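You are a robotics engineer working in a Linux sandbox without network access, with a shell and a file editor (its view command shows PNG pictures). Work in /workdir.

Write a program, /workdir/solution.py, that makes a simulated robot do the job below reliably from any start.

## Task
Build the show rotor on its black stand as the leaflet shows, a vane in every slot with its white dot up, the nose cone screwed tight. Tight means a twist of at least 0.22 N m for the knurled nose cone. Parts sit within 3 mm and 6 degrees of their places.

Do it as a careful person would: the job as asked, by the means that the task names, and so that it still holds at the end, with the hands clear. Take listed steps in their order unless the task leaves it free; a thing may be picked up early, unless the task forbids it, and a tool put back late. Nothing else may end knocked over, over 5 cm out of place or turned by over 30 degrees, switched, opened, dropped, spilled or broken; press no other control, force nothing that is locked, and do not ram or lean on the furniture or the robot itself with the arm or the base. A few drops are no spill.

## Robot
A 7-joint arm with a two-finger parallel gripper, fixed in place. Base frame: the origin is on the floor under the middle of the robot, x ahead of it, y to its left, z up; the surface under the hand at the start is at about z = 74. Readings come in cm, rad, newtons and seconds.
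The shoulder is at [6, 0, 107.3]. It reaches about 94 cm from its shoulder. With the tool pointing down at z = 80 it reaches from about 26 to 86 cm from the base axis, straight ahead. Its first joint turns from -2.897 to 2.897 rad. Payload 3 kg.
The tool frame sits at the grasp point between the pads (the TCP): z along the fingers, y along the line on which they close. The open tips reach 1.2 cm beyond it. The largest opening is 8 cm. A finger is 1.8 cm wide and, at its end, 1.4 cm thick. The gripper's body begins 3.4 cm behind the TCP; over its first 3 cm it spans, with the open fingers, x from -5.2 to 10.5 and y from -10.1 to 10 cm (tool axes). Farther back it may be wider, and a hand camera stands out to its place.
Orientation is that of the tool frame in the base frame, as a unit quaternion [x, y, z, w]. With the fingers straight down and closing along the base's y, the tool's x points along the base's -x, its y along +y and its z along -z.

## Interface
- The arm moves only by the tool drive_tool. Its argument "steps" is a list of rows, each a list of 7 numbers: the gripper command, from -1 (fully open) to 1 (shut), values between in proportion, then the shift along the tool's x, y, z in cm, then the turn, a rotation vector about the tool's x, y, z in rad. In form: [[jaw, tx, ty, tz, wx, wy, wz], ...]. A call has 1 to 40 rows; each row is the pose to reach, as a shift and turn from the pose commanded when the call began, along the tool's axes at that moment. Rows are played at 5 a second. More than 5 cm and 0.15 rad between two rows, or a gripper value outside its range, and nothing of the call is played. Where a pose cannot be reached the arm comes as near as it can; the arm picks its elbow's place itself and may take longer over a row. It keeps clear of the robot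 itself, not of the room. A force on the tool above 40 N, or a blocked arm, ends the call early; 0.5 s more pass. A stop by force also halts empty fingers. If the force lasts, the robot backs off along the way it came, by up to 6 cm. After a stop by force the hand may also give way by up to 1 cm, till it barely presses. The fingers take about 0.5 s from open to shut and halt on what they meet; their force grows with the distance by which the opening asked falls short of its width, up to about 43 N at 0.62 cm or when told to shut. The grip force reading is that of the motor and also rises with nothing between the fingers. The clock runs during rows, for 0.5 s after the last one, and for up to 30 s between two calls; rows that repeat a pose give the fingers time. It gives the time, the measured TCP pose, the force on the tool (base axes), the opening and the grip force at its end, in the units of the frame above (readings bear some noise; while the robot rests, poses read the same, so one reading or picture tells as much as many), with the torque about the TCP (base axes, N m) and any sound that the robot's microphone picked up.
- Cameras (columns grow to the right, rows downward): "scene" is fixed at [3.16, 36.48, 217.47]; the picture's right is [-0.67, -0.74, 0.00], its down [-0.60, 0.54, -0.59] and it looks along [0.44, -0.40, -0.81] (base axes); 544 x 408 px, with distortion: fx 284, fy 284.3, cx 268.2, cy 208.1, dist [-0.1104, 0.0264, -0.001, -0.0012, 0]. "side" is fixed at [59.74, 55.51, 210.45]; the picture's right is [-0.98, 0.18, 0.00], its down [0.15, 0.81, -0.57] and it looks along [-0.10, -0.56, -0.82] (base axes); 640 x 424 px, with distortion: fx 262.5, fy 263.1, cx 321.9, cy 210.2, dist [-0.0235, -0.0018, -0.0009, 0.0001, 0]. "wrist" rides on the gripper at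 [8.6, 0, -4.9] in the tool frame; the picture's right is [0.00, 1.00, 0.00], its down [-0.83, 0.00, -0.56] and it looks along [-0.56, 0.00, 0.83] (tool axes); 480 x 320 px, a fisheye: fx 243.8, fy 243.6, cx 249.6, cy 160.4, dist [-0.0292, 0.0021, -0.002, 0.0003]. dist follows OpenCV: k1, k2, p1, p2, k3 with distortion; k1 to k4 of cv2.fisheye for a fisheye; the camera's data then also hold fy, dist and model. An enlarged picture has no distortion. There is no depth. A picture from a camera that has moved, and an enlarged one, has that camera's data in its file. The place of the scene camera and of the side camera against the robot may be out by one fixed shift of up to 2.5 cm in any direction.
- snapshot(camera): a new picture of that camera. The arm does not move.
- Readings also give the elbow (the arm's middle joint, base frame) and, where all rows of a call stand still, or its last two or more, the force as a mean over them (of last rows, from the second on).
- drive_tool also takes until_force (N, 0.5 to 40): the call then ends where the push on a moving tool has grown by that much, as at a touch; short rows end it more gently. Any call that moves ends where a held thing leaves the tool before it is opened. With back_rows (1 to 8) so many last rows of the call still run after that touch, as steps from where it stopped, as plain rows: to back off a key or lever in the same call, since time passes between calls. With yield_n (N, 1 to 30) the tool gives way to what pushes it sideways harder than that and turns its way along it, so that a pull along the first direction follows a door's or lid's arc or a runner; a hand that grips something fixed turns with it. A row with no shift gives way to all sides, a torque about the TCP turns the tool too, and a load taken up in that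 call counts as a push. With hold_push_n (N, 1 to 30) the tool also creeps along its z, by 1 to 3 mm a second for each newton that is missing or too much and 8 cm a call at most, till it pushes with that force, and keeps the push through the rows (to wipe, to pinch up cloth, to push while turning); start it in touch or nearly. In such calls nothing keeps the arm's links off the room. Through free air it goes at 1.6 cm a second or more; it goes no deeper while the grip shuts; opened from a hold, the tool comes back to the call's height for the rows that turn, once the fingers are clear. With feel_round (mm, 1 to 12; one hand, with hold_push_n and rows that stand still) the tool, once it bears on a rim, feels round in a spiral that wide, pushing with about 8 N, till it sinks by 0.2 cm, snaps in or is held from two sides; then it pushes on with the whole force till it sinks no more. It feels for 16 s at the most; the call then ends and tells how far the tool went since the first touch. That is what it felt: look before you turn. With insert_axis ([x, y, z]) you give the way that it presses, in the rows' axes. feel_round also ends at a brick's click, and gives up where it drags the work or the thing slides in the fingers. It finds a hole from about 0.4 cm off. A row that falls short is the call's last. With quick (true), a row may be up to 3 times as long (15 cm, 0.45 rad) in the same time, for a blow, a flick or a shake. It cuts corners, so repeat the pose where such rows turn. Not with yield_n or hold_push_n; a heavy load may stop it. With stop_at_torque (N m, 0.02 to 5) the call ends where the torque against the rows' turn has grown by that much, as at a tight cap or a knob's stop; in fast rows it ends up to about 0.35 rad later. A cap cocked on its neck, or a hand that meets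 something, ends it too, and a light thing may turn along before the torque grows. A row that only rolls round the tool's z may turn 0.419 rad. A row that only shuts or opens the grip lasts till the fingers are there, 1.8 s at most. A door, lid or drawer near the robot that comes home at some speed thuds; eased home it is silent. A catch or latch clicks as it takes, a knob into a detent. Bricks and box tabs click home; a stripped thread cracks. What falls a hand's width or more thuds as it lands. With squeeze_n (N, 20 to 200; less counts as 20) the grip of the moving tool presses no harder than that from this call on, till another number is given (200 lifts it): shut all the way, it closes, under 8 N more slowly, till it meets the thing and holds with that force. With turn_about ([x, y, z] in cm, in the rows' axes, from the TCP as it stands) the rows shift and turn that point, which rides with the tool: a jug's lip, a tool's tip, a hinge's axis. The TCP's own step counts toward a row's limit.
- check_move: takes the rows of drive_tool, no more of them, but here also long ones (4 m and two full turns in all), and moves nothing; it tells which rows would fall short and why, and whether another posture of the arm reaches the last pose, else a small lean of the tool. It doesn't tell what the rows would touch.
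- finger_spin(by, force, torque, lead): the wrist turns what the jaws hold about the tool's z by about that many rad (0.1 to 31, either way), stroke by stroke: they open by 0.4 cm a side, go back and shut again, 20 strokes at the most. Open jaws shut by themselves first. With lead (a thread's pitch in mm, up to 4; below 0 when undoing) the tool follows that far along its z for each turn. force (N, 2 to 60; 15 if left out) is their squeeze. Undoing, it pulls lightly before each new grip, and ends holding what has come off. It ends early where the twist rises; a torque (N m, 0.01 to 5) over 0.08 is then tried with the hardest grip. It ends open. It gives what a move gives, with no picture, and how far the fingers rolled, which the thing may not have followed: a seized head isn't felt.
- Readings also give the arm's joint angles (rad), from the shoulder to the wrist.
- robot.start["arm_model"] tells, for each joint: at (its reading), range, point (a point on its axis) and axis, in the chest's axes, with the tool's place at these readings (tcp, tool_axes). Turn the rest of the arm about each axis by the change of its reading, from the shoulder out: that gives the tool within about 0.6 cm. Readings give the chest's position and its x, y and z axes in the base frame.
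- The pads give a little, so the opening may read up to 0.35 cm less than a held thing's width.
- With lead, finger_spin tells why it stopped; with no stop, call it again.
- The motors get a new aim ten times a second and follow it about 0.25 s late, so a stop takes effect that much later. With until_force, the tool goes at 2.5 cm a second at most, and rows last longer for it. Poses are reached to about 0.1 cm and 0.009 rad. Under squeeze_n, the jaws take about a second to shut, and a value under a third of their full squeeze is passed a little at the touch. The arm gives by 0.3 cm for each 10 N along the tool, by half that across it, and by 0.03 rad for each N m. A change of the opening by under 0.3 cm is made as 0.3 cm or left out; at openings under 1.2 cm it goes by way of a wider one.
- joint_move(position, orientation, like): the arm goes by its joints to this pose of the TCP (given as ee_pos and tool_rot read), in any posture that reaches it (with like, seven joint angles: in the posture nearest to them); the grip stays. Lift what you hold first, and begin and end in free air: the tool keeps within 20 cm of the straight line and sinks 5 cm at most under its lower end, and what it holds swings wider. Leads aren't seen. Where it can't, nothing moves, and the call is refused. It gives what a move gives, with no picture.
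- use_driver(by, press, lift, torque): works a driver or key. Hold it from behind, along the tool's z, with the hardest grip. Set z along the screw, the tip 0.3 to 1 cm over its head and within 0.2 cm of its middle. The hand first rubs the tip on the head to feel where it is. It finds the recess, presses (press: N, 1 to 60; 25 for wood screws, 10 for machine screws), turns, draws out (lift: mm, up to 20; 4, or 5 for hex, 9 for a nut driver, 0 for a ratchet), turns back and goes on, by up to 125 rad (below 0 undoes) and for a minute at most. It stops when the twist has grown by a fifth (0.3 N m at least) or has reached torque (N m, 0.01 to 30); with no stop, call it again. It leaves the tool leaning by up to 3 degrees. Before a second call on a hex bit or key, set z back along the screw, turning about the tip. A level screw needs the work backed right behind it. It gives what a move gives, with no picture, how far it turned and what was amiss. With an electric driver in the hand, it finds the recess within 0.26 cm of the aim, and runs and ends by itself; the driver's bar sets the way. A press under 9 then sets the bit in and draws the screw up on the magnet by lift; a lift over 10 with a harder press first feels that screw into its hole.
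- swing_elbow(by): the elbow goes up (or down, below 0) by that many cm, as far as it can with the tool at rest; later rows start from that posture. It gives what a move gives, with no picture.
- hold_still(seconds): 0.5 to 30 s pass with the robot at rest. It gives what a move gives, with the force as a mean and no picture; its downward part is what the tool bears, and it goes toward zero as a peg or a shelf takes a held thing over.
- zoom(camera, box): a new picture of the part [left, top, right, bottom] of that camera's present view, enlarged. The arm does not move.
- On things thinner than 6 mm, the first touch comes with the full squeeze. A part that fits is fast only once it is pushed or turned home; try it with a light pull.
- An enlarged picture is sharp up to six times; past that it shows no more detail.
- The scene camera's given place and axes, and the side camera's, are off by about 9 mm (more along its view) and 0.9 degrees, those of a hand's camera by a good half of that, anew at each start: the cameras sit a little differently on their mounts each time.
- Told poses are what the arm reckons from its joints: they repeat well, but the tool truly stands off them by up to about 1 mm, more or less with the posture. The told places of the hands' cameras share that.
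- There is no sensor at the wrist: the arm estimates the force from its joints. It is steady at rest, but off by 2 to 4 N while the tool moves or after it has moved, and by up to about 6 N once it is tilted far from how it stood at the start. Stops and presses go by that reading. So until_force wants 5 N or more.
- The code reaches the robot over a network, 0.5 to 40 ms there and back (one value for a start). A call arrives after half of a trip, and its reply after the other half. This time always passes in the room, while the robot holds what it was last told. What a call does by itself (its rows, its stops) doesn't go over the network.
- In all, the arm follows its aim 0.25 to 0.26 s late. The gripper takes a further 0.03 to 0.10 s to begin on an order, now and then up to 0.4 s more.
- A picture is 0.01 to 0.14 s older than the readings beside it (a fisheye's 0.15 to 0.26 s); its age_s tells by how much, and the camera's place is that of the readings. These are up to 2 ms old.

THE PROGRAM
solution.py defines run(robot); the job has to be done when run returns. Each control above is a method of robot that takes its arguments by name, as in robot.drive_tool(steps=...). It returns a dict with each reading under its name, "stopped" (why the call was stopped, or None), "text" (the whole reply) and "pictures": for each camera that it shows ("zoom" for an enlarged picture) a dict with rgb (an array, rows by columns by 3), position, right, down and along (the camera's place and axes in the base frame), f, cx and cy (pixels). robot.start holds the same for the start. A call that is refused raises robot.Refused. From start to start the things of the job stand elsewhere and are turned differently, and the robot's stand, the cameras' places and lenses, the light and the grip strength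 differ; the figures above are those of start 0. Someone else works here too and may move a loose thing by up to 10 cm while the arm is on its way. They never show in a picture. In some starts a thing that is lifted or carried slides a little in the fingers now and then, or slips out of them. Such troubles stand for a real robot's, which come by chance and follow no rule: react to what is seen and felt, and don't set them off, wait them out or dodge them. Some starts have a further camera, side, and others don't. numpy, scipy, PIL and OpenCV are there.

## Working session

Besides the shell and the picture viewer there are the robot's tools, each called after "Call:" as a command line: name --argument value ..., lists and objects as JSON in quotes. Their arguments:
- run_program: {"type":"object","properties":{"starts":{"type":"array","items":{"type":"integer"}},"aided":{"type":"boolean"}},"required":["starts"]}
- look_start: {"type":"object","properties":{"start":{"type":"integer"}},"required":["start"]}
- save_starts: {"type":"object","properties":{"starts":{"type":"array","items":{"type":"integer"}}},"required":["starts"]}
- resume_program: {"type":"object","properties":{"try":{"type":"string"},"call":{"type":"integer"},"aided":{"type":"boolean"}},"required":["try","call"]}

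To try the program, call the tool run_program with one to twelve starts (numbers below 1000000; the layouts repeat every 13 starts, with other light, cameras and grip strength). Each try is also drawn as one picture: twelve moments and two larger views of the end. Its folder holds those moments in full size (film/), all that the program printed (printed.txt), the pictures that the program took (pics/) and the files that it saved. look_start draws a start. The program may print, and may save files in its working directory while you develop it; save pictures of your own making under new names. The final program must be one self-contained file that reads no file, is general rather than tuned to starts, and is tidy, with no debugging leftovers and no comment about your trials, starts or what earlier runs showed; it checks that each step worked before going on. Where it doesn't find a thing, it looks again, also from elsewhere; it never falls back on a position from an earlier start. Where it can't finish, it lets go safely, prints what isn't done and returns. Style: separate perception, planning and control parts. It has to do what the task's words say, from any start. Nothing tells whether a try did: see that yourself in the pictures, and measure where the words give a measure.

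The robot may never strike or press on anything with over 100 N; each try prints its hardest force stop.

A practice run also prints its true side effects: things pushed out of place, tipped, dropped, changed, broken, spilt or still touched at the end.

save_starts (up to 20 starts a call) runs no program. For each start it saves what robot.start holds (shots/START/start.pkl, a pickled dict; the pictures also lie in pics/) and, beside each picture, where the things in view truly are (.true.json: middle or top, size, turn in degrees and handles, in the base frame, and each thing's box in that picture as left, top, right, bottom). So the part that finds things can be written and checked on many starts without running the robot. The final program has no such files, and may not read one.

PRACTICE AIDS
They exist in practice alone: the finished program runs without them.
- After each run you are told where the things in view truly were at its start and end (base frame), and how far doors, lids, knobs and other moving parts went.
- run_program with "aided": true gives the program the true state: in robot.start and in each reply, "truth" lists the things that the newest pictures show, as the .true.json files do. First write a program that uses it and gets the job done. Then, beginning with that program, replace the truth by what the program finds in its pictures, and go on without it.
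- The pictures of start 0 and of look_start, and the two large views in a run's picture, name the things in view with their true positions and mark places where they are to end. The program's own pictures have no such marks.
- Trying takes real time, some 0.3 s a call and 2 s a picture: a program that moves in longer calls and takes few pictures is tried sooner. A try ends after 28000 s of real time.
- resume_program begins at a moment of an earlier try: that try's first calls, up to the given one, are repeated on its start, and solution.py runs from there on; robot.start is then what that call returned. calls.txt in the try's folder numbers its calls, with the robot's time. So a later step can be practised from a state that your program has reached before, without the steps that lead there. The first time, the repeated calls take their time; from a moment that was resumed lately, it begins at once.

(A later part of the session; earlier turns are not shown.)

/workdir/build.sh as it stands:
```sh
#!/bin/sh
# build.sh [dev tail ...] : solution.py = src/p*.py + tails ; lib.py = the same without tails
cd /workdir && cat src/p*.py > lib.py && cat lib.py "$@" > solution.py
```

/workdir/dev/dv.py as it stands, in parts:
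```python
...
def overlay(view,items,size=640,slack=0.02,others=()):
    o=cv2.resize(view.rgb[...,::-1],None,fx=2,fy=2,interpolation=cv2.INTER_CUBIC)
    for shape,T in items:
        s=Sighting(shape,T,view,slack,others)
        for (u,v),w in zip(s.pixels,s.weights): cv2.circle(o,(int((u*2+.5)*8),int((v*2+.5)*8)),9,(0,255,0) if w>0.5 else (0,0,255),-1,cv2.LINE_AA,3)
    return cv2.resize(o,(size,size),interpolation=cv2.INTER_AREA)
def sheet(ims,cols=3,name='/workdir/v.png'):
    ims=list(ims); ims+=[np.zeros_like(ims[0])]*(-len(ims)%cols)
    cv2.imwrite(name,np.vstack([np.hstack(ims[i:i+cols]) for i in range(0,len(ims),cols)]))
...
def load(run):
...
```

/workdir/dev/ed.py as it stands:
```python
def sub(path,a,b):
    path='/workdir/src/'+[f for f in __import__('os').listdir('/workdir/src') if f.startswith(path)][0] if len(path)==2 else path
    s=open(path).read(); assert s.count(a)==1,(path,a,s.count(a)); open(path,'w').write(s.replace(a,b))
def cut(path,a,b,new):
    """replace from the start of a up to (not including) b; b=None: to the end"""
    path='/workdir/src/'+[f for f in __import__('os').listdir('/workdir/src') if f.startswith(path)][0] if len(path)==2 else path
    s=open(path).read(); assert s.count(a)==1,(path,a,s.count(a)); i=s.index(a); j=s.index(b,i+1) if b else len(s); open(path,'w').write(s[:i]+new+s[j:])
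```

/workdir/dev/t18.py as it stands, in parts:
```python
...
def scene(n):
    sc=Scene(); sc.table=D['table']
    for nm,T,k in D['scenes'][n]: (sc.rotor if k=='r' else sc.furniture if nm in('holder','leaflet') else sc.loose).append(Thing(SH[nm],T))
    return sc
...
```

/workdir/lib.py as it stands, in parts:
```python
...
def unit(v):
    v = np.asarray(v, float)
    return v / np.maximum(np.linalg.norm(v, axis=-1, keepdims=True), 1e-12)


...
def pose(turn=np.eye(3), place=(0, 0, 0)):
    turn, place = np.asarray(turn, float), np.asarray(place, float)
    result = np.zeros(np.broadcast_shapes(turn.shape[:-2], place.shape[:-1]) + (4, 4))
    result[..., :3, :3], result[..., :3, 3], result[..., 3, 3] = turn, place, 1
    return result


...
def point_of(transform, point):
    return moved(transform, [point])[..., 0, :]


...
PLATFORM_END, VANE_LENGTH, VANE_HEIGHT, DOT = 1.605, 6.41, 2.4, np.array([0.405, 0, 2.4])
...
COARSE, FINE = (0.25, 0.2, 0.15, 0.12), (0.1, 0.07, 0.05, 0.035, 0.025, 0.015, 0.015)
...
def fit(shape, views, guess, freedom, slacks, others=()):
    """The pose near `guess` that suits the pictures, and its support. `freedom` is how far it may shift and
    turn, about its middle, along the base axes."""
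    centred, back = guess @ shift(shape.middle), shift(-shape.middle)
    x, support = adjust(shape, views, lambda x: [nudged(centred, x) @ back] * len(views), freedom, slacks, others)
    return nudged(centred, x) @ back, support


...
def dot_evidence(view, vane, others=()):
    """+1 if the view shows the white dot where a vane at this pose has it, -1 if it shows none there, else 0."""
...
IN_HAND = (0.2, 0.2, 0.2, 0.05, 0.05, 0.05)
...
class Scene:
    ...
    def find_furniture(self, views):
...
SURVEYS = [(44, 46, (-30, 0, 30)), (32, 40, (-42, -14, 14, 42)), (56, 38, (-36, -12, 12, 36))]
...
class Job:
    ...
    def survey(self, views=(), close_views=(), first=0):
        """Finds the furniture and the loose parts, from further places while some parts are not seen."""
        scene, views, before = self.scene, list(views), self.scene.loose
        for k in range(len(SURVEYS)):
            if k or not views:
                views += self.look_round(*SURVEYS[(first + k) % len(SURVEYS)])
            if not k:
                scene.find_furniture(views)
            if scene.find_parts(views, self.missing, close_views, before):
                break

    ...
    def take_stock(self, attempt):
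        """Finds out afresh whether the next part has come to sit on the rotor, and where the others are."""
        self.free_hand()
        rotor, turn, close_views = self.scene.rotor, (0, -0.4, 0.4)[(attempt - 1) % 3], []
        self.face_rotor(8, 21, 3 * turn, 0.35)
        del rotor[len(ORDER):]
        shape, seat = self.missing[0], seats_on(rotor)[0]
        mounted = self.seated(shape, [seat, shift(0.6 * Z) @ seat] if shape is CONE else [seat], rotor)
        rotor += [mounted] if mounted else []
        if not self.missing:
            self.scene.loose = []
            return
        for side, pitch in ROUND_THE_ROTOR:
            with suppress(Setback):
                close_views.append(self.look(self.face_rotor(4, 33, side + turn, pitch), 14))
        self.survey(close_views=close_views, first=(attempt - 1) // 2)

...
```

```bash
cd /workdir/dev && grep -A4 '#69 inspect' ../runs/015_start18/dev.txt | cut -c1-130; grep -A6 '#129 inspect' ../runs/020_start2/dev.txt | cut -c1-130; cat > t57.py <<'EOF'
from dv import *
ims=[]
for run,n,old,new in [('015_start18',69,[74.3,-7,74.6,-92,-17.9,-174.6],[74.5,-9.4,74.6,90.1,-19,-176]),('020_start2',129,[45,.6,75,92.4,3.4,151.7],[46.3,3,75,-90.6,3.9,154.2])]:
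    D,L=load(run); v=L[n]
    for p in (old,new):
        T=pose(Rotation.from_euler('xyz',p[3:],degrees=True).as_matrix(),p[:3]); T,s=fit(VANE,[v],T,IN_HAND,FINE); print(run,s,dot_evidence(v,T),unit(v.eye-point_of(T,DOT))@T[:3,2]); ims.append(overlay(v,[(VANE,T)],360))
sheet(ims,4)
EOF
python3 t57.py
```

```text
[335]  #69 inspect vane True 74.34 -6.95 74.57 -92.0 -17.9 -174.6 sup 0.57>0.60(19)
[335]   grasp cost 5.0
[344]  #70 grip 3.77 -0.84 1.37 1.6 39.4 -64.8 w 5.26 sup 0.49>0.58(24) z 7.17
[344]  set down
[356]  #71 grip 3.76 -0.80 1.39 1.5 38.8 -64.0 w 5.26 sup 0.62 z 4.18
[645]  #129 inspect vane True 45.05 0.57 74.99 92.4 3.4 151.7 sup 0.52>0.66(25)
[645]  #130 inspect plate True 43.27 10.83 73.96 0.5 0.2 1.8 sup 0.81
[645]   grasp cost 7.9
[655]  #131 grip 3.15 -1.16 1.22 156.4 64.3 65.4 w 6.52 sup 0.27>0.78(13) z 8.14
[655]  set down
[663]  #132 grip 3.14 -1.16 1.22 156.2 64.3 65.2 w 6.52 sup 0.73 z 4.99
[666]   line stopped in row 9: the force on the tool changed by off [ 0.09 -0.    0.06  0.    0.    0.  ] F [-0.9 -0.8  2.6] T [0.
015_start18 0.6032189924994056 0 0.09634777321152817
015_start18 0.7677456734225124 0 -0.274799455683051
020_start2 0.4955950741823905 -1 0.7008556624615716
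020_start2 0.8006940280046617 0 -0.7995351100810046
```

View /workdir/v.png

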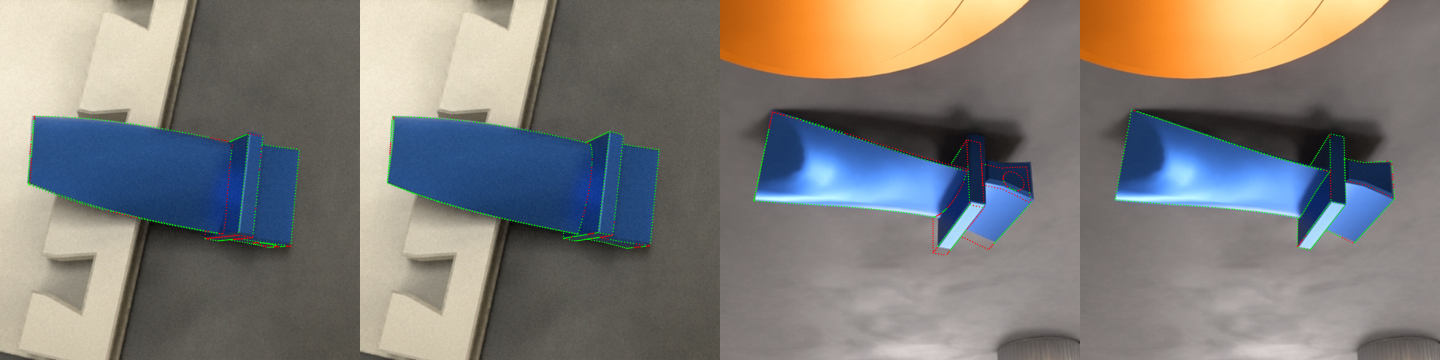

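```bash
cd /workdir && for f in runs/0{15,20,21,34,43}_start*/dev.txt runs/02[2-9]*/dev.txt runs/03[0-3]*/dev.txt; do grep -h ' survey ' $f | python3 -c "
import sys,re
out=[]
for l in sys.stdin:
    m=re.findall(r'l\((-?\d+),(-?\d+)\)',l); out.append((','.join(m[0]) if m else 'NONE')+'/'+str(l.count('h(')))
import itertools
print('$f'[5:-8],' '.join(f'{k}x{len(list(g))}' for k,g in itertools.groupby(out)))"; done | cut -c1-170
```

```text
015_start14 78,65/2x5 NONE/2x1 79,65/2x1 79,66/2x2 78,65/2x2 79,65/2x1
015_start15 88,15/2x1
015_start16 86,15/2x12
015_start17 89,22/2x1 89,23/2x2 89,22/2x1 89,23/2x5 89,22/2x1
015_start18 91,15/2x1 91,14/2x1 91,15/2x1 91,14/2x3
015_start19 86,9/2x1 86,10/2x4 86,9/2x1 87,10/2x1 86,10/2x1 86,9/2x1 86,10/2x1
015_start20 93,-19/2x5
015_start21 99,-2/2x1
015_start22 95,-8/2x5 94,-8/2x1 95,-8/2x3 95,-9/2x1
015_start23 72,67/2x10
015_start24 89,20/2x2
015_start25 97,23/2x1 97,24/2x5
020_start2 88,16/2x1 88,15/2x5 88,16/2x1 88,15/2x1 88,16/2x2 88,15/2x1 88,16/2x1 88,15/2x5
020_start4 89,22/2x2 89,23/2x1 89,22/2x10 89,23/2x1
020_start6 86,9/2x2 86,10/2x6
021_start26 86,20/2x1
021_start27 78,65/2x2
021_start28 88,16/2x1
021_start29 86,15/2x1 86,16/2x1
021_start30 89,22/2x1
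021_start31 90,14/2x1 92,14/2x3 91,14/2x1 92,14/2x1 90,14/2x1
034_start32 86,9/2x1
034_start33 94,-19/2x2
034_start34 99,-2/2x1
034_start35 100,-6/2x1 95,-8/2x1
034_start36 72,67/2x1 71,67/2x1 71,68/2x1
034_start37 89,20/2x1
034_start38 96,24/2x3
034_start39 86,20/2x1
034_start40 78,65/2x3 78,66/2x1 79,66/2x1 78,65/2x3 NONE/2x2 78,65/2x4 NONE/2x2 78,65/2x2 79,66/2x1
034_start41 88,16/2x1
043_start40 79,65/2x1 78,65/2x2 NONE/2x2
022_start30 89,22/2x7 89,23/2x1
023_start30 89,22/2x7
024_start30 89,22/2x2 89,23/2x3 89,22/2x4 89,23/2x1 89,22/2x3
025_start30 
026_start30 
027_start30 
028_start30 
029_start30 89,22/2x2 89,23/2x3
030_start30 
031_start30 89,22/2x3 89,23/2x1 89,22/2x4
032_start30 89,22/2x3
033_start30 89,22/2x1
```

```bash
cd /workdir && PYTHONPATH=dev:$PYTHONPATH python3 - <<'EOF'
from ed import *
sub('p7','''        """Finds the furniture and the loose parts, from further places while some parts are not seen."""''','''        """Finds the loose parts, from further places while some are not seen, and the furniture from the places
        that show it whole."""''')
sub('p7','''            if not k:
                scene.find_furniture(views)''','''            if k == first == 0:
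                scene.find_furniture(views)''')
sub('p7','''first=(attempt - 1) // 2)''','''first=(attempt - 1) // 2 % len(SURVEYS))''')
EOF
./build.sh dev/hooks.py; awk 'length>120' lib.py | wc -l; cd dev; sed -n 1,12p fake.py | cut -c1-200; (timeout 500 python3 fake.py 0.3 71 1 2 3 > /tmp/a.txt 2>&1 & timeout 500 python3 fake.py 0.3 72 4 5 6 > /tmp/b.txt 2>&1; wait); tail -n 12 /tmp/a.txt /tmp/b.txt | cut -c1-200
```

```text
0
"""fake.py DROP_P SEED layouts... : the job's planning on a kinematic stand-in"""
from dv import *
import collections
P=float(sys.argv[1]); seed=int(sys.argv[2])
class FArm(Arm):
    def __init__(s,job,start):
        s.job=job; s.jaw=-1; s.width=8; s.joints=np.array(start['joint angles']); s.tool=s.aim=job.kinematics.forward(s.joints[None])[0][0]; s.reply={'stopped':None}
        s.robot=type('R',(),{'Refused':KeyError})
    def line(s,*goals,**k):
        ok=True
        for g in goals:
            K=s.job.kinematics; q,r=K.solve(g[None],s.joints); ok=bool(r[0]) and K.leeway(q)[0]>0
==> /tmp/a.txt <==
1 ok {'swing': 109, 'inspect': 23, 'pick': 23, 'drop': 4, 'refused': 1} {} 16s
2 ok {'swing': 200, 'inspect': 34, 'pick': 34, 'drop': 9} {} 22s
3 ok {'swing': 154, 'inspect': 28, 'pick': 28, 'drop': 6} {} 30s

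==> /tmp/b.txt <==
4 ok {'swing': 212, 'inspect': 36, 'pick': 36, 'drop': 9} {} 34s
5 ok {'swing': 125, 'inspect': 25, 'pick': 25, 'drop': 4} {} 16s
6 ok {'swing': 90, 'inspect': 20, 'pick': 20, 'drop': 2} {} 15s
```

Call:
run_program --starts '[42,43,44,45,46,47,48,49,50,51,52,53]'

```text
start 42: the program ran to its end; ended at 673 s after 370 calls; force stops 0; side effects: none; picture: runs/044_start42/film.png
truly, at the start (base frame, cm): slotted rotor disc middle [41.6, 30.1, 76.1], turned 66.0 degrees; locking plate middle [48.0, -3.4, 75.0], turned 35.0 degrees; rotor vane middle [78.4, 49.5, 75.2], turned -74.0 degrees; rotor vane middle [66.5, 30.6, 75.6], turned 132.0 degrees; rotor vane middle [66.9, 36.0, 75.6], turned 180.0 degrees; rotor vane middle [57.6, 27.4, 75.2], turned 155.0 degrees; rotor vane middle [57.9, 44.5, 75.2], turned -52.0 degrees; rotor vane middle [67.7, 5.1, 75.2], turned 157.0 degrees; rotor vane middle [58.1, -10.8, 75.2], turned 87.0 degrees; rotor vane middle [68.1, 16.9, 75.2], turned -55.0 degrees; rotor vane middle [81.0, -10.3, 75.2], turned -9.0 degrees; rotor vane middle [49.2, -15.1, 75.2], turned -1.0 degrees; knurled nose cone middle [69.5, -22.5, 76.1], turned 17.0 degrees
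truly, at the end (base frame, cm): slotted rotor disc middle [57.5, 16.0, 81.1], turned 90.0 degrees; locking plate middle [57.5, 16.1, 82.8], turned 48.0 degrees; rotor vane middle [61.3, 21.4, 80.5], turned 54.0 degrees; rotor vane middle [51.2, 18.0, 80.5], turned 162.0 degrees; rotor vane middle [53.7, 10.7, 80.5], turned -126.0 degrees; rotor vane middle [57.5, 22.6, 80.5], turned 90.0 degrees; rotor vane middle [61.4, 10.7, 80.5], turned -54.0 degrees; rotor vane middle [53.6, 21.3, 80.5], turned 126.0 degrees; rotor vane middle [57.5, 9.5, 80.5], turned -90.0 degrees; rotor vane middle [51.3, 14.0, 80.5], turned -162.0 degrees; rotor vane middle [63.7, 18.1, 80.5], turned 18.0 degrees; rotor vane middle [63.7, 14.0, 80.5], turned -18.0 degrees; knurled nose cone middle [57.5, 16.0, 85.9], turned -58.0 degrees; show rotor leaflet middle [85.7, 15.6, 87.3], turned -96.0 degrees; vane holder middle [67.5, -5.9, 74.7], turned -90.0 degrees; vane holder middle [67.5, 37.9, 74.7], turned -85.0 degrees
The rotor is built and its nose cone is tight.

start 43: the program ran to its end; ended at 742 s after 425 calls; force stops 0; side effects: none; picture: runs/044_start43/film.png
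truly, at the start (base frame, cm): slotted rotor disc middle [49.8, 55.3, 76.1], turned 172.0 degrees; locking plate middle [55.8, 35.1, 75.0], turned -88.0 degrees; rotor vane middle [74.4, 39.2, 75.2], turned 80.0 degrees; rotor vane middle [74.7, 25.6, 75.2], turned -112.0 degrees; rotor vane middle [75.5, 55.9, 75.2], turned 66.0 degrees; rotor vane middle [65.2, 36.8, 75.6], turned -52.0 degrees; rotor vane middle [63.4, 24.6, 75.2], turned 129.0 degrees; rotor vane middle [73.6, 1.4, 75.2], turned -137.0 degrees; rotor vane middle [66.5, -15.4, 75.2], turned -101.0 degrees; rotor vane middle [55.2, 0.7, 75.2], turned -57.0 degrees; rotor vane middle [60.9, -4.9, 75.4], turned 100.0 degrees; rotor vane middle [75.1, 10.9, 75.2], turned -87.0 degrees; knurled nose cone middle [47.5, 22.1, 76.1], turned -129.0 degrees; vane holder middle [65.9, 2.4, 74.7], turned -92.0 degrees
truly, at the end (base frame, cm): slotted rotor disc middle [57.5, 21.0, 81.1], turned 90.0 degrees; locking plate middle [57.6, 21.0, 82.8], turned 58.0 degrees; rotor vane middle [57.6, 27.6, 80.5], turned 89.0 degrees; rotor vane middle [57.5, 14.4, 80.5], turned -91.0 degrees; rotor vane middle [53.6, 15.7, 80.5], turned -127.0 degrees; rotor vane middle [61.4, 26.3, 80.5], turned 54.0 degrees; rotor vane middle [63.8, 23.0, 80.5], turned 17.0 degrees; rotor vane middle [53.7, 26.3, 80.5], turned 125.0 degrees; rotor vane middle [51.3, 19.0, 80.5], turned -163.0 degrees; rotor vane middle [63.8, 18.9, 80.5], turned -19.0 degrees; rotor vane middle [51.3, 23.1, 80.5], turned 161.0 degrees; rotor vane middle [61.3, 15.6, 80.5], turned -55.0 degrees; knurled nose cone middle [57.5, 21.0, 85.9], turned 11.0 degrees; vane holder middle [65.9, 2.4, 74.7], turned -92.0 degrees; vane holder middle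 [66.1, 41.4, 74.7], turned -90.0 degrees; show rotor leaflet middle [88.5, 22.3, 87.3], turned -91.0 degrees
Setback: the arm did not arrive (stopped in row 4: the held thing left the tool).
The rotor is built and its nose cone is tight.

start 44: the program ran to its end; ended at 699 s after 374 calls; force stops 0; side effects: none; picture: runs/044_start44/film.png
truly, at the start (base frame, cm): slotted rotor disc middle [35.7, 22.9, 76.1], turned -97.0 degrees; locking plate middle [48.1, -1.0, 75.0], turned 118.0 degrees; rotor vane middle [72.1, 24.9, 75.2], turned 12.0 degrees; rotor vane middle [58.1, 50.4, 75.2], turned 0.0 degrees; rotor vane middle [73.8, 10.7, 75.2], turned 99.0 degrees; rotor vane middle [44.9, 11.4, 75.2], turned -180.0 degrees; rotor vane middle [59.1, 60.8, 75.2], turned 35.0 degrees; rotor vane middle [63.3, -20.8, 75.2], turned -166.0 degrees; rotor vane middle [57.6, -12.4, 75.2], turned 0.0 degrees; rotor vane middle [74.7, -2.6, 75.2], turned -100.0 degrees; rotor vane middle [66.2, 13.7, 75.2], turned -124.0 degrees; rotor vane middle [72.0, -19.6, 75.2], turned -34.0 degrees; knurled nose cone middle [46.1, -11.6, 76.1], turned -172.0 degrees
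truly, at the end (base frame, cm): slotted rotor disc middle [57.5, 16.0, 81.1], turned -91.0 degrees; locking plate middle [57.6, 15.9, 82.8], turned 126.0 degrees; rotor vane middle [51.3, 18.1, 80.5], turned 161.0 degrees; rotor vane middle [61.3, 10.6, 80.5], turned -55.0 degrees; rotor vane middle [53.8, 21.4, 80.5], turned 125.0 degrees; rotor vane middle [57.7, 22.5, 80.5], turned 89.0 degrees; rotor vane middle [61.5, 21.2, 80.5], turned 52.0 degrees; rotor vane middle [63.7, 13.8, 80.5], turned -19.0 degrees; rotor vane middle [57.4, 9.4, 80.5], turned -91.0 degrees; rotor vane middle [53.5, 10.7, 80.5], turned -127.0 degrees; rotor vane middle [51.2, 14.1, 80.5], turned -163.0 degrees; rotor vane middle [63.8, 17.9, 80.5], turned 17.0 degrees; knurled nose cone middle [57.5, 16.0, 85.9], turned 85.0 degrees; vane holder middle [67.4, -4.0, 74.7], turned -90.0 degrees; vane holder middle [67.4, 36.0, 74.7], turned -90.0 degrees; show rotor leaflet middle [90.0, 13.9, 87.3], turned -86.0 degrees
Setback: the fingers hold no vane.
The rotor is built and its nose cone is tight.

start 45: the program ran to its end; ended at 902 s after 498 calls; force stops 1, the hardest at 40 N; side effects: none; picture: runs/044_start45/film.png
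truly, at the start (base frame, cm): slotted rotor disc middle [53.2, 42.8, 76.1], turned -134.0 degrees; locking plate middle [46.6, 7.5, 75.0], turned -115.0 degrees; rotor vane middle [67.5, 48.8, 75.2], turned -125.0 degrees; rotor vane middle [81.7, 43.1, 75.2], turned 65.0 degrees; rotor vane middle [67.9, 18.3, 75.2], turned 16.0 degrees; rotor vane middle [53.8, 29.8, 75.2], turned -171.0 degrees; rotor vane middle [66.0, 27.7, 75.6], turned 179.0 degrees; rotor vane middle [46.2, 23.2, 75.2], turned 51.0 degrees; rotor vane middle [33.1, 7.8, 75.2], turned -179.0 degrees; rotor vane middle [55.4, -13.4, 75.2], turned -42.0 degrees; rotor vane middle [44.2, -22.9, 75.2], turned -53.0 degrees; rotor vane middle [68.8, 10.4, 75.2], turned -52.0 degrees; knurled nose cone middle [41.8, -13.0, 76.1], turned -11.0 degrees; vane holder middle [66.6, 34.9, 74.7], turned -91.0 degrees
truly, at the end (base frame, cm): slotted rotor disc middle [57.5, 16.0, 81.1], turned -90.0 degrees; locking plate middle [57.5, 16.0, 82.8], turned -167.0 degrees; rotor vane middle [63.7, 14.0, 80.5], turned -18.0 degrees; rotor vane middle [63.7, 18.1, 80.5], turned 18.0 degrees; rotor vane middle [53.6, 10.7, 80.5], turned -126.0 degrees; rotor vane middle [51.2, 18.1, 80.5], turned 162.0 degrees; rotor vane middle [51.2, 14.0, 80.5], turned -162.0 degrees; rotor vane middle [53.6, 21.3, 80.5], turned 126.0 degrees; rotor vane middle [57.5, 9.5, 80.5], turned -90.0 degrees; rotor vane middle [61.3, 10.7, 80.5], turned -54.0 degrees; rotor vane middle [61.3, 21.4, 80.5], turned 55.0 degrees; rotor vane middle [57.5, 22.6, 80.5], turned 90.0 degrees; knurled nose cone middle [57.5, 16.0, 85.9], turned -124.0 degrees; show rotor leaflet middle [85.3, 9.6, 87.3], turned -91.0 degrees; vane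 holder middle [66.6, 34.9, 74.7], turned -91.0 degrees; vane holder middle [67.4, -4.0, 74.7], turned -90.0 degrees
Setback: the arm did not arrive (stopped in row 5: the held thing left the tool).
Setback: the vane has turned in the fingers.
The rotor is built and its nose cone is tight.

start 46: the program ran to its end; ended at 817 s after 455 calls; force stops 0; side effects: none; picture: runs/044_start46/film.png
truly, at the start (base frame, cm): slotted rotor disc middle [55.6, -6.3, 76.1], turned -94.0 degrees; locking plate middle [63.6, -59.1, 75.0], turned 3.0 degrees; rotor vane middle [78.3, 16.4, 75.2], turned -161.0 degrees; rotor vane middle [84.5, 8.8, 75.2], turned 93.0 degrees; rotor vane middle [73.4, -21.5, 75.2], turned -33.0 degrees; rotor vane middle [53.2, -17.2, 75.2], turned -57.0 degrees; rotor vane middle [71.9, -6.2, 75.6], turned 180.0 degrees; rotor vane middle [55.1, -29.2, 75.2], turned 15.0 degrees; rotor vane middle [65.8, -35.2, 75.2], turned -85.0 degrees; rotor vane middle [48.4, -38.3, 75.2], turned 134.0 degrees; rotor vane middle [57.3, -36.4, 75.2], turned 71.0 degrees; rotor vane middle [79.1, -34.5, 75.2], turned -81.0 degrees; knurled nose cone middle [48.4, -52.3, 76.1], turned 145.0 degrees
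truly, at the end (base frame, cm): slotted rotor disc middle [62.5, -19.0, 81.1], turned -90.0 degrees; locking plate middle [62.4, -19.0, 82.8], turned 177.0 degrees; rotor vane middle [66.3, -13.7, 80.5], turned 54.0 degrees; rotor vane middle [68.7, -16.9, 80.5], turned 18.0 degrees; rotor vane middle [62.5, -12.4, 80.5], turned 90.0 degrees; rotor vane middle [58.6, -24.3, 80.5], turned -126.0 degrees; rotor vane middle [56.3, -17.0, 80.5], turned 162.0 degrees; rotor vane middle [58.6, -13.7, 80.5], turned 126.0 degrees; rotor vane middle [62.5, -25.5, 80.5], turned -90.0 degrees; rotor vane middle [68.8, -21.0, 80.5], turned -18.0 degrees; rotor vane middle [56.3, -21.0, 80.5], turned -162.0 degrees; rotor vane middle [66.4, -24.3, 80.5], turned -54.0 degrees; knurled nose cone middle [62.5, -19.0, 85.9], turned 43.0 degrees; vane holder middle [72.4, -39.0, 74.7], turned -90.0 degrees; vane holder middle [72.3, 1.2, 74.7], turned -89.0 degrees; show rotor leaflet middle [93.2, -18.8, 87.3], turned -93.0 degrees
Setback: the arm did not arrive (the held thing left the tool).
Setback: the arm did not arrive (the held thing left the tool).
Setback: the arm did not arrive (stopped in row 4: the held thing left the tool).
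The rotor is built and its nose cone is tight.

start 47: the program ran to its end; ended at 703 s after 393 calls; force stops 0; side effects: none; picture: runs/044_start47/film.png
truly, at the start (base frame, cm): slotted rotor disc middle [79.8, 7.5, 76.1], turned 90.0 degrees; locking plate middle [50.5, -7.0, 75.0], turned 100.0 degrees; rotor vane middle [56.5, 12.6, 75.2], turned -18.0 degrees; rotor vane middle [75.5, 39.5, 75.6], turned 84.0 degrees; rotor vane middle [82.1, 17.6, 75.2], turned -135.0 degrees; rotor vane middle [52.4, 22.7, 75.2], turned 11.0 degrees; rotor vane middle [66.3, 16.6, 75.2], turned -60.0 degrees; rotor vane middle [81.6, -30.4, 75.2], turned 1.0 degrees; rotor vane middle [70.6, -0.7, 75.2], turned 45.0 degrees; rotor vane middle [58.0, -30.4, 75.2], turned 41.0 degrees; rotor vane middle [76.5, -16.7, 75.6], turned 92.0 degrees; rotor vane middle [62.2, -7.9, 75.2], turned 98.0 degrees; knurled nose cone middle [70.3, -16.1, 76.1], turned -143.0 degrees
truly, at the end (base frame, cm): slotted rotor disc middle [67.5, 6.0, 81.1], turned 90.0 degrees; locking plate middle [67.5, 6.0, 82.8], turned -169.0 degrees; rotor vane middle [67.5, 12.6, 80.5], turned 90.0 degrees; rotor vane middle [73.7, 4.0, 80.5], turned -18.0 degrees; rotor vane middle [61.2, 8.0, 80.5], turned 162.0 degrees; rotor vane middle [63.6, 0.7, 80.5], turned -126.0 degrees; rotor vane middle [71.4, 0.7, 80.5], turned -54.0 degrees; rotor vane middle [71.3, 11.4, 80.5], turned 54.0 degrees; rotor vane middle [61.2, 4.0, 80.5], turned -162.0 degrees; rotor vane middle [73.7, 8.1, 80.5], turned 18.0 degrees; rotor vane middle [67.5, -0.5, 80.5], turned -90.0 degrees; rotor vane middle [63.6, 11.3, 80.5], turned 126.0 degrees; knurled nose cone middle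 [67.5, 6.0, 85.9], turned -4.0 degrees; vane holder middle [79.8, -14.8, 74.7], turned -92.0 degrees; show rotor leaflet middle [98.4, -1.7, 87.3], turned -92.0 degrees; vane holder middle [75.8, 31.8, 74.7], turned -99.0 degrees
Setback: the nose cone is not where it was.
The rotor is built and its nose cone is tight.

start 48: the program ran to its end; ended at 939 s after 536 calls; force stops 0; side effects: none; picture: runs/044_start48/film.png
truly, at the start (base frame, cm): slotted rotor disc middle [52.0, 22.0, 76.1], turned 12.0 degrees; locking plate middle [62.3, -40.2, 75.0], turned 69.0 degrees; rotor vane middle [82.7, 21.5, 75.2], turned -77.0 degrees; rotor vane middle [63.3, 30.2, 75.2], turned -32.0 degrees; rotor vane middle [68.7, 7.5, 75.2], turned -11.0 degrees; rotor vane middle [61.6, 21.8, 75.2], turned -112.0 degrees; rotor vane middle [57.6, 7.3, 75.2], turned 42.0 degrees; rotor vane middle [60.9, -15.2, 75.2], turned -135.0 degrees; rotor vane middle [57.7, -26.3, 75.2], turned 72.0 degrees; rotor vane middle [44.2, -26.0, 75.2], turned -107.0 degrees; rotor vane middle [69.2, -13.9, 75.4], turned 135.0 degrees; rotor vane middle [73.1, -34.5, 75.2], turned -166.0 degrees; knurled nose cone middle [71.4, -1.6, 76.1], turned -68.0 degrees
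truly, at the end (base frame, cm): slotted rotor disc middle [62.5, 1.0, 81.1], turned -89.0 degrees; locking plate middle [62.5, 1.1, 82.8], turned 67.0 degrees; rotor vane middle [58.6, 6.3, 80.5], turned 127.0 degrees; rotor vane middle [56.2, 3.0, 80.5], turned 162.0 degrees; rotor vane middle [68.7, 3.1, 80.5], turned 18.0 degrees; rotor vane middle [68.7, -1.0, 80.5], turned -18.0 degrees; rotor vane middle [66.4, -4.3, 80.5], turned -53.0 degrees; rotor vane middle [62.5, -5.6, 80.5], turned -89.0 degrees; rotor vane middle [62.4, 7.6, 80.5], turned 91.0 degrees; rotor vane middle [56.3, -1.1, 80.5], turned -162.0 degrees; rotor vane middle [66.3, 6.3, 80.5], turned 54.0 degrees; rotor vane middle [58.7, -4.3, 80.5], turned -126.0 degrees; knurled nose cone middle [62.5, 1.0, 85.9], turned 77.0 degrees; vane holder middle [72.4, 21.0, 74.7], turned -90.0 degrees; vane holder middle [74.1, -17.9, 74.7], turned -100.0 degrees; show rotor leaflet middle [93.9, -8.3, 87.3], turned -94.0 degrees
Setback: the vane has slid to the fingertips.
Setback: the arm did not arrive (the held thing left the tool).
Setback: the arm did not arrive (the held thing left the tool).
Setback: the arm did not arrive (stopped in row 4: the held thing left the tool).
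The rotor is built and its nose cone is tight.

start 49: the program ran to its end; ended at 1633 s after 832 calls; force stops 0; side effects: none; picture: runs/044_start49/film.png
truly, at the start (base frame, cm): slotted rotor disc middle [35.3, 48.1, 76.1], turned 148.0 degrees; locking plate middle [49.5, 28.7, 75.0], turned -25.0 degrees; rotor vane middle [46.8, 72.0, 74.9], turned 124.0 degrees; rotor vane middle [59.0, 57.7, 75.2], turned 161.0 degrees; rotor vane middle [44.7, 52.2, 75.2], turned -36.0 degrees; rotor vane middle [35.1, 81.7, 75.2], turned 112.0 degrees; rotor vane middle [24.1, 50.1, 75.2], turned -113.0 degrees; rotor vane middle [82.8, 27.4, 75.2], turned -74.0 degrees; rotor vane middle [73.6, 25.7, 75.2], turned -149.0 degrees; rotor vane middle [63.2, 49.9, 75.3], turned 58.0 degrees; rotor vane middle [84.7, 41.3, 75.2], turned 75.0 degrees; rotor vane middle [60.6, 19.4, 75.2], turned -145.0 degrees; knurled nose cone middle [66.7, 29.4, 76.1], turned -99.0 degrees; vane holder middle [43.6, 65.6, 74.7], turned -43.0 degrees
truly, at the end (base frame, cm): slotted rotor disc middle [50.5, 44.9, 81.1], turned 136.0 degrees; locking plate middle [50.6, 45.0, 82.8], turned -44.0 degrees; rotor vane middle [55.2, 40.3, 80.5], turned -45.0 degrees; rotor vane middle [44.7, 41.9, 80.5], turned -152.0 degrees; rotor vane middle [44.0, 45.9, 80.5], turned 172.0 degrees; rotor vane middle [49.4, 51.4, 80.5], turned 99.0 degrees; rotor vane middle [47.6, 39.0, 80.5], turned -117.0 degrees; rotor vane middle [53.5, 50.8, 80.5], turned 63.0 degrees; rotor vane middle [57.0, 44.0, 80.5], turned -9.0 degrees; rotor vane middle [45.8, 49.5, 80.5], turned 136.0 degrees; rotor vane middle [56.4, 48.0, 80.5], turned 28.0 degrees; rotor vane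 middle [51.6, 38.5, 80.5], turned -81.0 degrees; knurled nose cone middle [50.6, 44.9, 85.9], turned 77.0 degrees; vane holder middle [69.8, 39.8, 74.7], turned -50.0 degrees; vane holder middle [43.6, 65.5, 74.7], turned -43.0 degrees; show rotor leaflet middle [71.4, 66.4, 87.3], turned -45.0 degrees
Setback: the arm did not arrive (the held thing left the tool).
Setback: the arm did not arrive (stopped in row 5: the held thing left the tool).
Setback: the arm did not arrive (the held thing left the tool).
Setback: the arm did not arrive (the held thing left the tool).
Setback: the arm did not arrive (stopped in row 5: the held thing left the tool).
Setback: the arm did not arrive (stopped in row 4: the held thing left the tool).
Setback: the nose cone is not where it was.
Setback: the nose cone is not where it was.
Setback: no part can be taken.
The rotor is built and its nose cone is tight.

start 50: the program ran to its end; ended at 598 s after 343 calls; force stops 0; side effects: none; picture: runs/044_start50/film.png
truly, at the start (base frame, cm): slotted rotor disc middle [52.7, 44.3, 76.1], turned 176.0 degrees; locking plate middle [43.3, 8.3, 75.0], turned 13.0 degrees; rotor vane middle [69.7, 21.3, 75.2], turned 108.0 degrees; rotor vane middle [76.8, 50.5, 75.2], turned 63.0 degrees; rotor vane middle [65.0, 50.1, 75.2], turned 33.0 degrees; rotor vane middle [51.9, 23.3, 75.2], turned -19.0 degrees; rotor vane middle [50.9, 30.2, 75.2], turned 138.0 degrees; rotor vane middle [57.5, -6.8, 75.2], turned 4.0 degrees; rotor vane middle [49.8, -19.6, 75.2], turned -112.0 degrees; rotor vane middle [70.7, -21.3, 75.2], turned 161.0 degrees; rotor vane middle [44.7, -2.0, 75.2], turned 8.0 degrees; rotor vane middle [79.3, -5.8, 75.2], turned 63.0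 degrees; knurled nose cone middle [46.4, -9.6, 76.1], turned -166.0 degrees
truly, at the end (base frame, cm): slotted rotor disc middle [57.5, 16.0, 81.1], turned 91.0 degrees; locking plate middle [57.5, 16.0, 82.8], turned 72.0 degrees; rotor vane middle [57.7, 9.4, 80.5], turned -89.0 degrees; rotor vane middle [53.8, 10.6, 80.5], turned -125.0 degrees; rotor vane middle [53.5, 21.2, 80.5], turned 127.0 degrees; rotor vane middle [63.8, 14.1, 80.5], turned -17.0 degrees; rotor vane middle [61.5, 10.7, 80.5], turned -53.0 degrees; rotor vane middle [61.3, 21.3, 80.5], turned 55.0 degrees; rotor vane middle [51.2, 17.8, 80.5], turned 163.0 degrees; rotor vane middle [51.3, 13.8, 80.5], turned -161.0 degrees; rotor vane middle [63.7, 18.1, 80.5], turned 19.0 degrees; rotor vane middle [57.4, 22.5, 80.5], turned 91.0 degrees; knurled nose cone middle [57.5, 16.0, 85.9], turned 15.0 degrees; vane holder middle [67.4, -4.0, 74.7], turned -90.0 degrees; vane holder middle [67.4, 36.0, 74.7], turned -90.0 degrees; show rotor leaflet middle [88.3, 20.4, 87.3], turned -93.0 degrees
The rotor is built and its nose cone is tight.

start 51: the program ran to its end; ended at 800 s after 470 calls; force stops 2, the hardest at 40 N; side effects: none; picture: runs/044_start51/film.png
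truly, at the start (base frame, cm): slotted rotor disc middle [55.2, 54.1, 76.1], turned 148.0 degrees; locking plate middle [45.4, 0.6, 75.0], turned 23.0 degrees; rotor vane middle [78.2, 28.8, 75.2], turned -36.0 degrees; rotor vane middle [47.5, 35.5, 75.2], turned 117.0 degrees; rotor vane middle [60.7, 36.9, 75.2], turned -132.0 degrees; rotor vane middle [70.8, 21.7, 75.2], turned -3.0 degrees; rotor vane middle [58.1, 17.5, 75.2], turned -35.0 degrees; rotor vane middle [48.1, 19.0, 75.2], turned -121.0 degrees; rotor vane middle [70.0, 28.7, 75.2], turned -106.0 degrees; rotor vane middle [80.2, 15.3, 75.2], turned -86.0 degrees; rotor vane middle [67.0, 0.9, 75.3], turned 104.0 degrees; rotor vane middle [71.0, -11.9, 75.2], turned 131.0 degrees; knurled nose cone middle [80.9, -1.8, 76.1], turned 86.0 degrees
truly, at the end (base frame, cm): slotted rotor disc middle [62.5, 26.0, 81.1], turned 89.0 degrees; locking plate middle [62.6, 26.1, 82.8], turned 51.0 degrees; rotor vane middle [62.6, 32.6, 80.5], turned 89.0 degrees; rotor vane middle [56.2, 24.1, 80.5], turned -163.0 degrees; rotor vane middle [56.3, 28.1, 80.5], turned 161.0 degrees; rotor vane middle [66.3, 20.7, 80.5], turned -55.0 degrees; rotor vane middle [58.6, 20.8, 80.5], turned -127.0 degrees; rotor vane middle [58.7, 31.4, 80.5], turned 125.0 degrees; rotor vane middle [68.8, 28.0, 80.5], turned 17.0 degrees; rotor vane middle [62.4, 19.5, 80.5], turned -91.0 degrees; rotor vane middle [68.7, 23.9, 80.5], turned -19.0 degrees; rotor vane middle [66.4, 31.3, 80.5], turned 53.0 degrees; knurled nose cone middle [62.5, 26.0, 85.9], turned 16.0 degrees; vane holder middle [72.5, 6.0, 74.7], turned -90.0 degrees; vane holder middle [72.4, 46.0, 74.7], turned -90.0 degrees; show rotor leaflet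 middle [95.8, 23.7, 87.3], turned -90.0 degrees
Setback: the disc does not line up.
The rotor is built and its nose cone is tight.

start 52: the program ran to its end; ended at 695 s after 395 calls; force stops 0; side effects: none; picture: runs/044_start52/film.png
truly, at the start (base frame, cm): slotted rotor disc middle [52.8, 42.8, 76.1], turned 79.0 degrees; locking plate middle [46.1, 1.4, 75.0], turned 176.0 degrees; rotor vane middle [55.4, 51.0, 75.2], turned -1.0 degrees; rotor vane middle [76.4, 50.9, 75.2], turned -6.0 degrees; rotor vane middle [62.2, 22.0, 75.2], turned 161.0 degrees; rotor vane middle [59.0, 31.3, 75.2], turned -36.0 degrees; rotor vane middle [34.6, 23.0, 75.2], turned 130.0 degrees; rotor vane middle [54.0, 24.2, 75.2], turned -154.0 degrees; rotor vane middle [64.8, 10.5, 75.2], turned -146.0 degrees; rotor vane middle [58.3, -12.1, 75.2], turned -147.0 degrees; rotor vane middle [56.4, -4.0, 75.2], turned -26.0 degrees; rotor vane middle [45.0, 12.2, 75.2], turned 133.0 degrees; knurled nose cone middle [87.6, -8.5, 76.1], turned 46.0 degrees; vane holder middle [67.4, -4.0, 74.7], turned -90.0 degrees
truly, at the end (base frame, cm): slotted rotor disc middle [57.5, 16.0, 81.1], turned 91.0 degrees; locking plate middle [57.5, 15.9, 82.8], turned -171.0 degrees; rotor vane middle [63.7, 18.0, 80.5], turned 18.0 degrees; rotor vane middle [61.3, 21.3, 80.5], turned 54.0 degrees; rotor vane middle [53.7, 10.6, 80.5], turned -126.0 degrees; rotor vane middle [53.6, 21.3, 80.5], turned 126.0 degrees; rotor vane middle [57.5, 9.4, 80.5], turned -90.0 degrees; rotor vane middle [51.2, 18.0, 80.5], turned 162.0 degrees; rotor vane middle [61.4, 10.7, 80.5], turned -54.0 degrees; rotor vane middle [63.8, 14.0, 80.5], turned -18.0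 degrees; rotor vane middle [51.3, 13.9, 80.5], turned -162.0 degrees; rotor vane middle [57.4, 22.5, 80.5], turned 90.0 degrees; knurled nose cone middle [57.5, 16.0, 85.9], turned -43.0 degrees; show rotor leaflet middle [85.5, 20.6, 87.3], turned -91.0 degrees; vane holder middle [67.4, 36.0, 74.7], turned -90.0 degrees; vane holder middle [67.4, -4.0, 74.7], turned -90.0 degrees
The rotor is built and its nose cone is tight.

start 53: the program ran to its end; ended at 602 s after 321 calls; force stops 0; side effects: none; picture: runs/044_start53/film.png
truly, at the start (base frame, cm): slotted rotor disc middle [24.7, 50.1, 76.1], turned -26.0 degrees; locking plate middle [45.9, 32.2, 75.0], turned -12.0 degrees; rotor vane middle [39.2, 55.2, 75.2], turned 27.0 degrees; rotor vane middle [39.0, 41.5, 75.2], turned 67.0 degrees; rotor vane middle [56.8, 62.0, 75.2], turned 50.0 degrees; rotor vane middle [27.5, 62.9, 75.2], turned -124.0 degrees; rotor vane middle [31.1, 79.1, 75.2], turned -60.0 degrees; rotor vane middle [66.3, 43.8, 75.4], turned -47.0 degrees; rotor vane middle [63.3, 15.1, 75.2], turned 166.0 degrees; rotor vane middle [84.0, 21.7, 75.2], turned -105.0 degrees; rotor vane middle [53.1, 54.7, 75.2], turned 99.0 degrees; rotor vane middle [56.9, 26.5, 75.2], turned 48.0 degrees; knurled nose cone middle [52.1, 19.5, 76.1], turned -31.0 degrees
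truly, at the end (base frame, cm): slotted rotor disc middle [50.5, 44.9, 81.1], turned -46.0 degrees; locking plate middle [50.5, 45.0, 82.8], turned 167.0 degrees; rotor vane middle [44.1, 46.1, 80.5], turned 169.0 degrees; rotor vane middle [46.0, 49.7, 80.5], turned 133.0 degrees; rotor vane middle [47.4, 39.2, 80.5], turned -119.0 degrees; rotor vane middle [57.0, 43.7, 80.5], turned -11.0 degrees; rotor vane middle [53.7, 50.7, 80.5], turned 61.0 degrees; rotor vane middle [44.6, 42.1, 80.5], turned -154.0 degrees; rotor vane middle [56.5, 47.8, 80.5], turned 25.0 degrees; rotor vane middle [49.7, 51.4, 80.5], turned 97.0 degrees; rotor vane middle [55.1, 40.2, 80.5], turned -47.0 degrees; rotor vane middle [51.4, 38.4, 80.5], turned -83.0 degrees; knurled nose cone middle [50.6, 44.9, 85.9], turned -170.0 degrees; vane holder middle [69.3, 33.9, 74.7], turned -76.0 degrees; vane holder middle [43.4, 66.0, 74.7], turned -45.0 degrees; show rotor leaflet middle [77.9, 64.9, 87.3], turned -45.0 degrees
The rotor is built and its nose cone is tight.
```

```bash
cd /workdir; echo "--- 51"; sed -n 1,60p runs/044_start51/dev.txt | awk '/disc|!!|line |swing/ || (NR>8 && NR<48)' | sed 's/the commanded pose.*off/off/; s/(the readings.*off/off/' | cut -c1-230 | head -48
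```

```text
--- 51
[140]  #29 grip 3.58 0.03 1.69 -7.7 -21.4 -178.3 w 0.46 sup 0.65 z 7.17
[140]  set down
[143]  #30 grip 3.61 0.01 1.61 -7.7 -22.1 -178.9 w 0.46 sup 0.72 z 4.03
[154]  #31 inspect vane True 70.86 31.78 74.00 -0.0 1.2 -105.9 sup 0.76
[154]  #32 inspect vane True 75.50 30.77 74.02 0.9 1.6 -36.2 sup 0.74
[154]   grasp cost 3.5
[161]  #33 grip 2.56 -0.02 2.29 -5.2 3.4 177.9 w 0.38 sup 0.49>0.68(3) z 7.23
[161]  set down
[168]  #34 grip 2.66 -0.02 2.22 -4.9 3.0 177.6 w 0.38 sup 0.75 z 4.10
[181]  #35 inspect vane True 62.88 39.46 74.02 -0.0 1.6 -131.3 sup 0.77
[188]  #36 grip 2.94 0.02 1.58 -4.9 -10.2 179.7 w 0.42 sup 0.72 z 7.14
[188]  set down
[196]  #37 grip 2.94 0.03 1.56 -5.0 -10.0 179.8 w 0.42 sup 0.73 z 4.04
[207]  #38 inspect disc True 55.30 54.06 74.04 -0.3 0.2 147.8 sup 0.74>0.75(6)
[214]  #39 grip 0.03 -0.12 3.67 -0.2 -0.0 77.0 w 3.78 sup 0.71 z 6.93
[217]  #40 grip 0.03 -0.11 3.68 -0.1 0.1 76.9 w 3.78 sup 0.73 z 13.53
[219]  #41 grip 0.03 -0.11 3.68 -0.2 0.0 77.0 w 3.78 sup 0.73 z 11.41
[220]  #42 grip 0.03 -0.11 3.68 -0.2 0.0 77.0 w 3.78 sup 0.72 z 11.24
[223]  #43 grip 0.03 -0.11 3.68 -0.2 0.0 77.0 w 3.78 sup 0.72 z 11.21
[224]  #44 grip 0.03 -0.11 3.68 -0.2 0.0 77.0 w 3.78 sup 0.72 z 11.20
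[227]  #45 grip 0.03 -0.11 3.68 -0.2 0.0 76.9 w 3.78 sup 0.72 z 11.20
[227] !! #45 the disc does not line up <mount lower line_up> 0.72
[229]  #46 grip 0.03 -0.11 3.68 -0.2 0.0 76.9 w 3.78 sup 0.73 z 11.19
[229]  set down
[233]  #47 grip 0.03 -0.11 3.68 -0.2 -0.0 76.9 w 3.78 sup 0.75 z 4.06
[243]  #48 MOUNTED 1 NO sup 0.17>0.18(13)
[262] !! #53 a viewpoint is out of reach <persist take_stock face_rotor travel> 
[270] survey #57 v(57,6) v(48,35) v(52,13) v(78,29) v(80,15) v(71,-12) v(39,26) v(48,19) v(39,36) v(67,1) p(45,0) d(46,47) c(81,-2) l(96,24) h(72,46) h(72,6)
[284]  #58 inspect disc True 46.13 47.00 73.93 -0.1 -0.4 62.8 sup 0.73>0.75(6)
[291]  #59 grip 0.05 0.04 3.52 -0.1 -0.1 162.3 w 3.74 sup 0.72 z 6.95
[293]  #60 grip 0.05 0.04 3.52 -0.1 -0.1 162.3 w 3.74 sup 0.69 z 13.44
[295]  #61 grip 0.05 0.04 3.52 -0.0 -0.1 162.3 w 3.74 sup 0.68 z 11.42
[297]  #62 grip 0.05 0.04 3.53 -0.0 -0.1 162.3 w 3.74 sup 0.69 z 11.21
[297]   lined up: base 0.21 corr [ 0.06  0.05 -0.18 -0.   -0.    0.  ] q [ 0.4  0.5  0.   1.9 -0.   0.7 -0.8]
[302]  #63 grip 0.05 0.04 3.52 -0.1 -0.1 162.3 w 3.74 sup 0.74 z 4.99
[305]  #64 MOUNTED 1 yes sup 0.78
[311]  #65 inspect vane True 75.54 30.61 73.92 0.3 1.2 -36.0 sup 0.72
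[318]  #66 grip 2.78 0.02 1.45 -4.3 1.8 178.3 w 0.42 sup 0.66 z 7.07
[322]  #67 grip 2.80 0.03 1.44 -4.3 1.9 178.4 w 0.42 sup 0.68 z 10.07
[326]   line stopped in row 9: the force on the tool changed by off [-0.   -0.01  0.12 -0.   -0.   -0.  ] F [-0.7 -0.8  1. ] T [0.08, -0.1, 0.09] q [ 0.5   0.69  0.01  1.77  0.09  0.73 -1.11]
```

```bash
cd /workdir && echo "--- 45"; grep -n -B7 -A7 "turned in the fingers" runs/044_start45/dev.txt | cut -c1-220; grep -n "40 N\|above" runs/044_start45/dev.txt | cut -c1-250; echo "--- 44"; grep -B4 -A6 "fingers hold no" runs/044_start44/dev.txt | cut -c1-200
```

```text
--- 45
83-[376]  #80 grip 2.97 -0.09 2.23 -6.7 4.5 178.8 w 0.41 sup 0.52>0.75(3) z 7.19
84-[385]  #81 grip 2.85 -0.11 2.49 -6.6 5.2 178.0 w 0.41 sup 0.51>0.78(2) z 9.76
85-[387]  #82 grip 2.84 -0.11 2.50 -6.5 5.0 178.0 w 0.41 sup 0.78 z 7.84
86-[387]   lined up: base 0.79 corr [-0.13 -0.02 -0.37  0.    0.   -0.03] q [ 0.7  0.3 -0.4  2.4  0.1  0.4  1.8]
87-[389]   line stopped in row 8: the force on the tool changed by off [ 0.02 -0.25  0.79  0.   -0.   -0.  ] F [-2.3 -1.7 -1.6] T [0.06, -0.19, 0.07] q [ 0.64  0.39 -0.41  2.37  0.1   0.32  1.81]
88-[389]  #83 grip 2.61 -0.34 2.59 -5.6 29.4 164.3 w 0.41 sup 0.25>0.67(36) z 7.25
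89-[396]  #84 grip 2.46 -0.30 2.59 -6.1 29.6 164.1 w 0.41 sup 0.56>0.59(36) z 10.62
90:[396] !! #84 the vane has turned in the fingers <advance mount lower carry> 0.56>0.59(36)
91-[404]  #85 grip 2.46 -0.30 2.59 -6.1 29.5 164.3 w 0.41 sup 0.56>0.59(36) z 10.61
92-[404]  set down
93-[421]  #86 grip 2.47 -0.30 2.59 -6.1 29.4 164.3 w 0.41 sup 0.59 z 4.00
94-[433]  #87 MOUNTED 7 NO sup 0.17>0.19(13)
95-[448] !! #92 a viewpoint is out of reach <persist take_stock face_rotor travel> 
96-[456] survey #96 v(82,43) v(42,32) v(68,49) v(55,-13) v(44,-23) p(47,8) c(42,-12) l(86,9) h(67,35) h(67,-4)
97-[469]  #97 inspect vane True 43.40 34.37 73.86 -0.1 1.4 -116.9 sup 0.81
--- 44
[165]  #40 grip 3.95 -0.16 1.69 -13.5 -20.3 -177.5 w 0.44 sup 0.65 z 5.36
[168]  #41 MOUNTED 3 yes sup 0.66>0.66(13)
[175]  #42 inspect vane True 68.97 24.20 74.12 0.4 1.3 11.8 sup 0.67>0.67(31)
[175]   grasp cost 1.7
[188] !! #42 the fingers hold no vane <pick check_grip> 0.67>0.67(31)
[192]  #43 MOUNTED 4 NO sup 0.17>0.24(13)
[208] !! #48 a viewpoint is out of reach <persist take_stock face_rotor travel> 
[216] survey #52 v(58,-12) v(73,15) v(58,50) v(75,-3) v(72,-20) v(63,-21) v(59,61) v(49,36) p(48,-1) c(47,-12) l(91,14) h(68,36) h(67,-4)
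[227]  #53 inspect vane True 69.54 14.06 74.12 0.3 0.9 20.3 sup 0.67>0.67(32)
[239]  #54 grip 3.08 -0.10 1.72 -6.3 -10.1 179.7 w 0.42 sup 0.68 z 7.16
[244]  #55 grip 3.09 -0.10 1.72 -6.1 -10.0 179.7 w 0.42 sup 0.67 z 9.98
```

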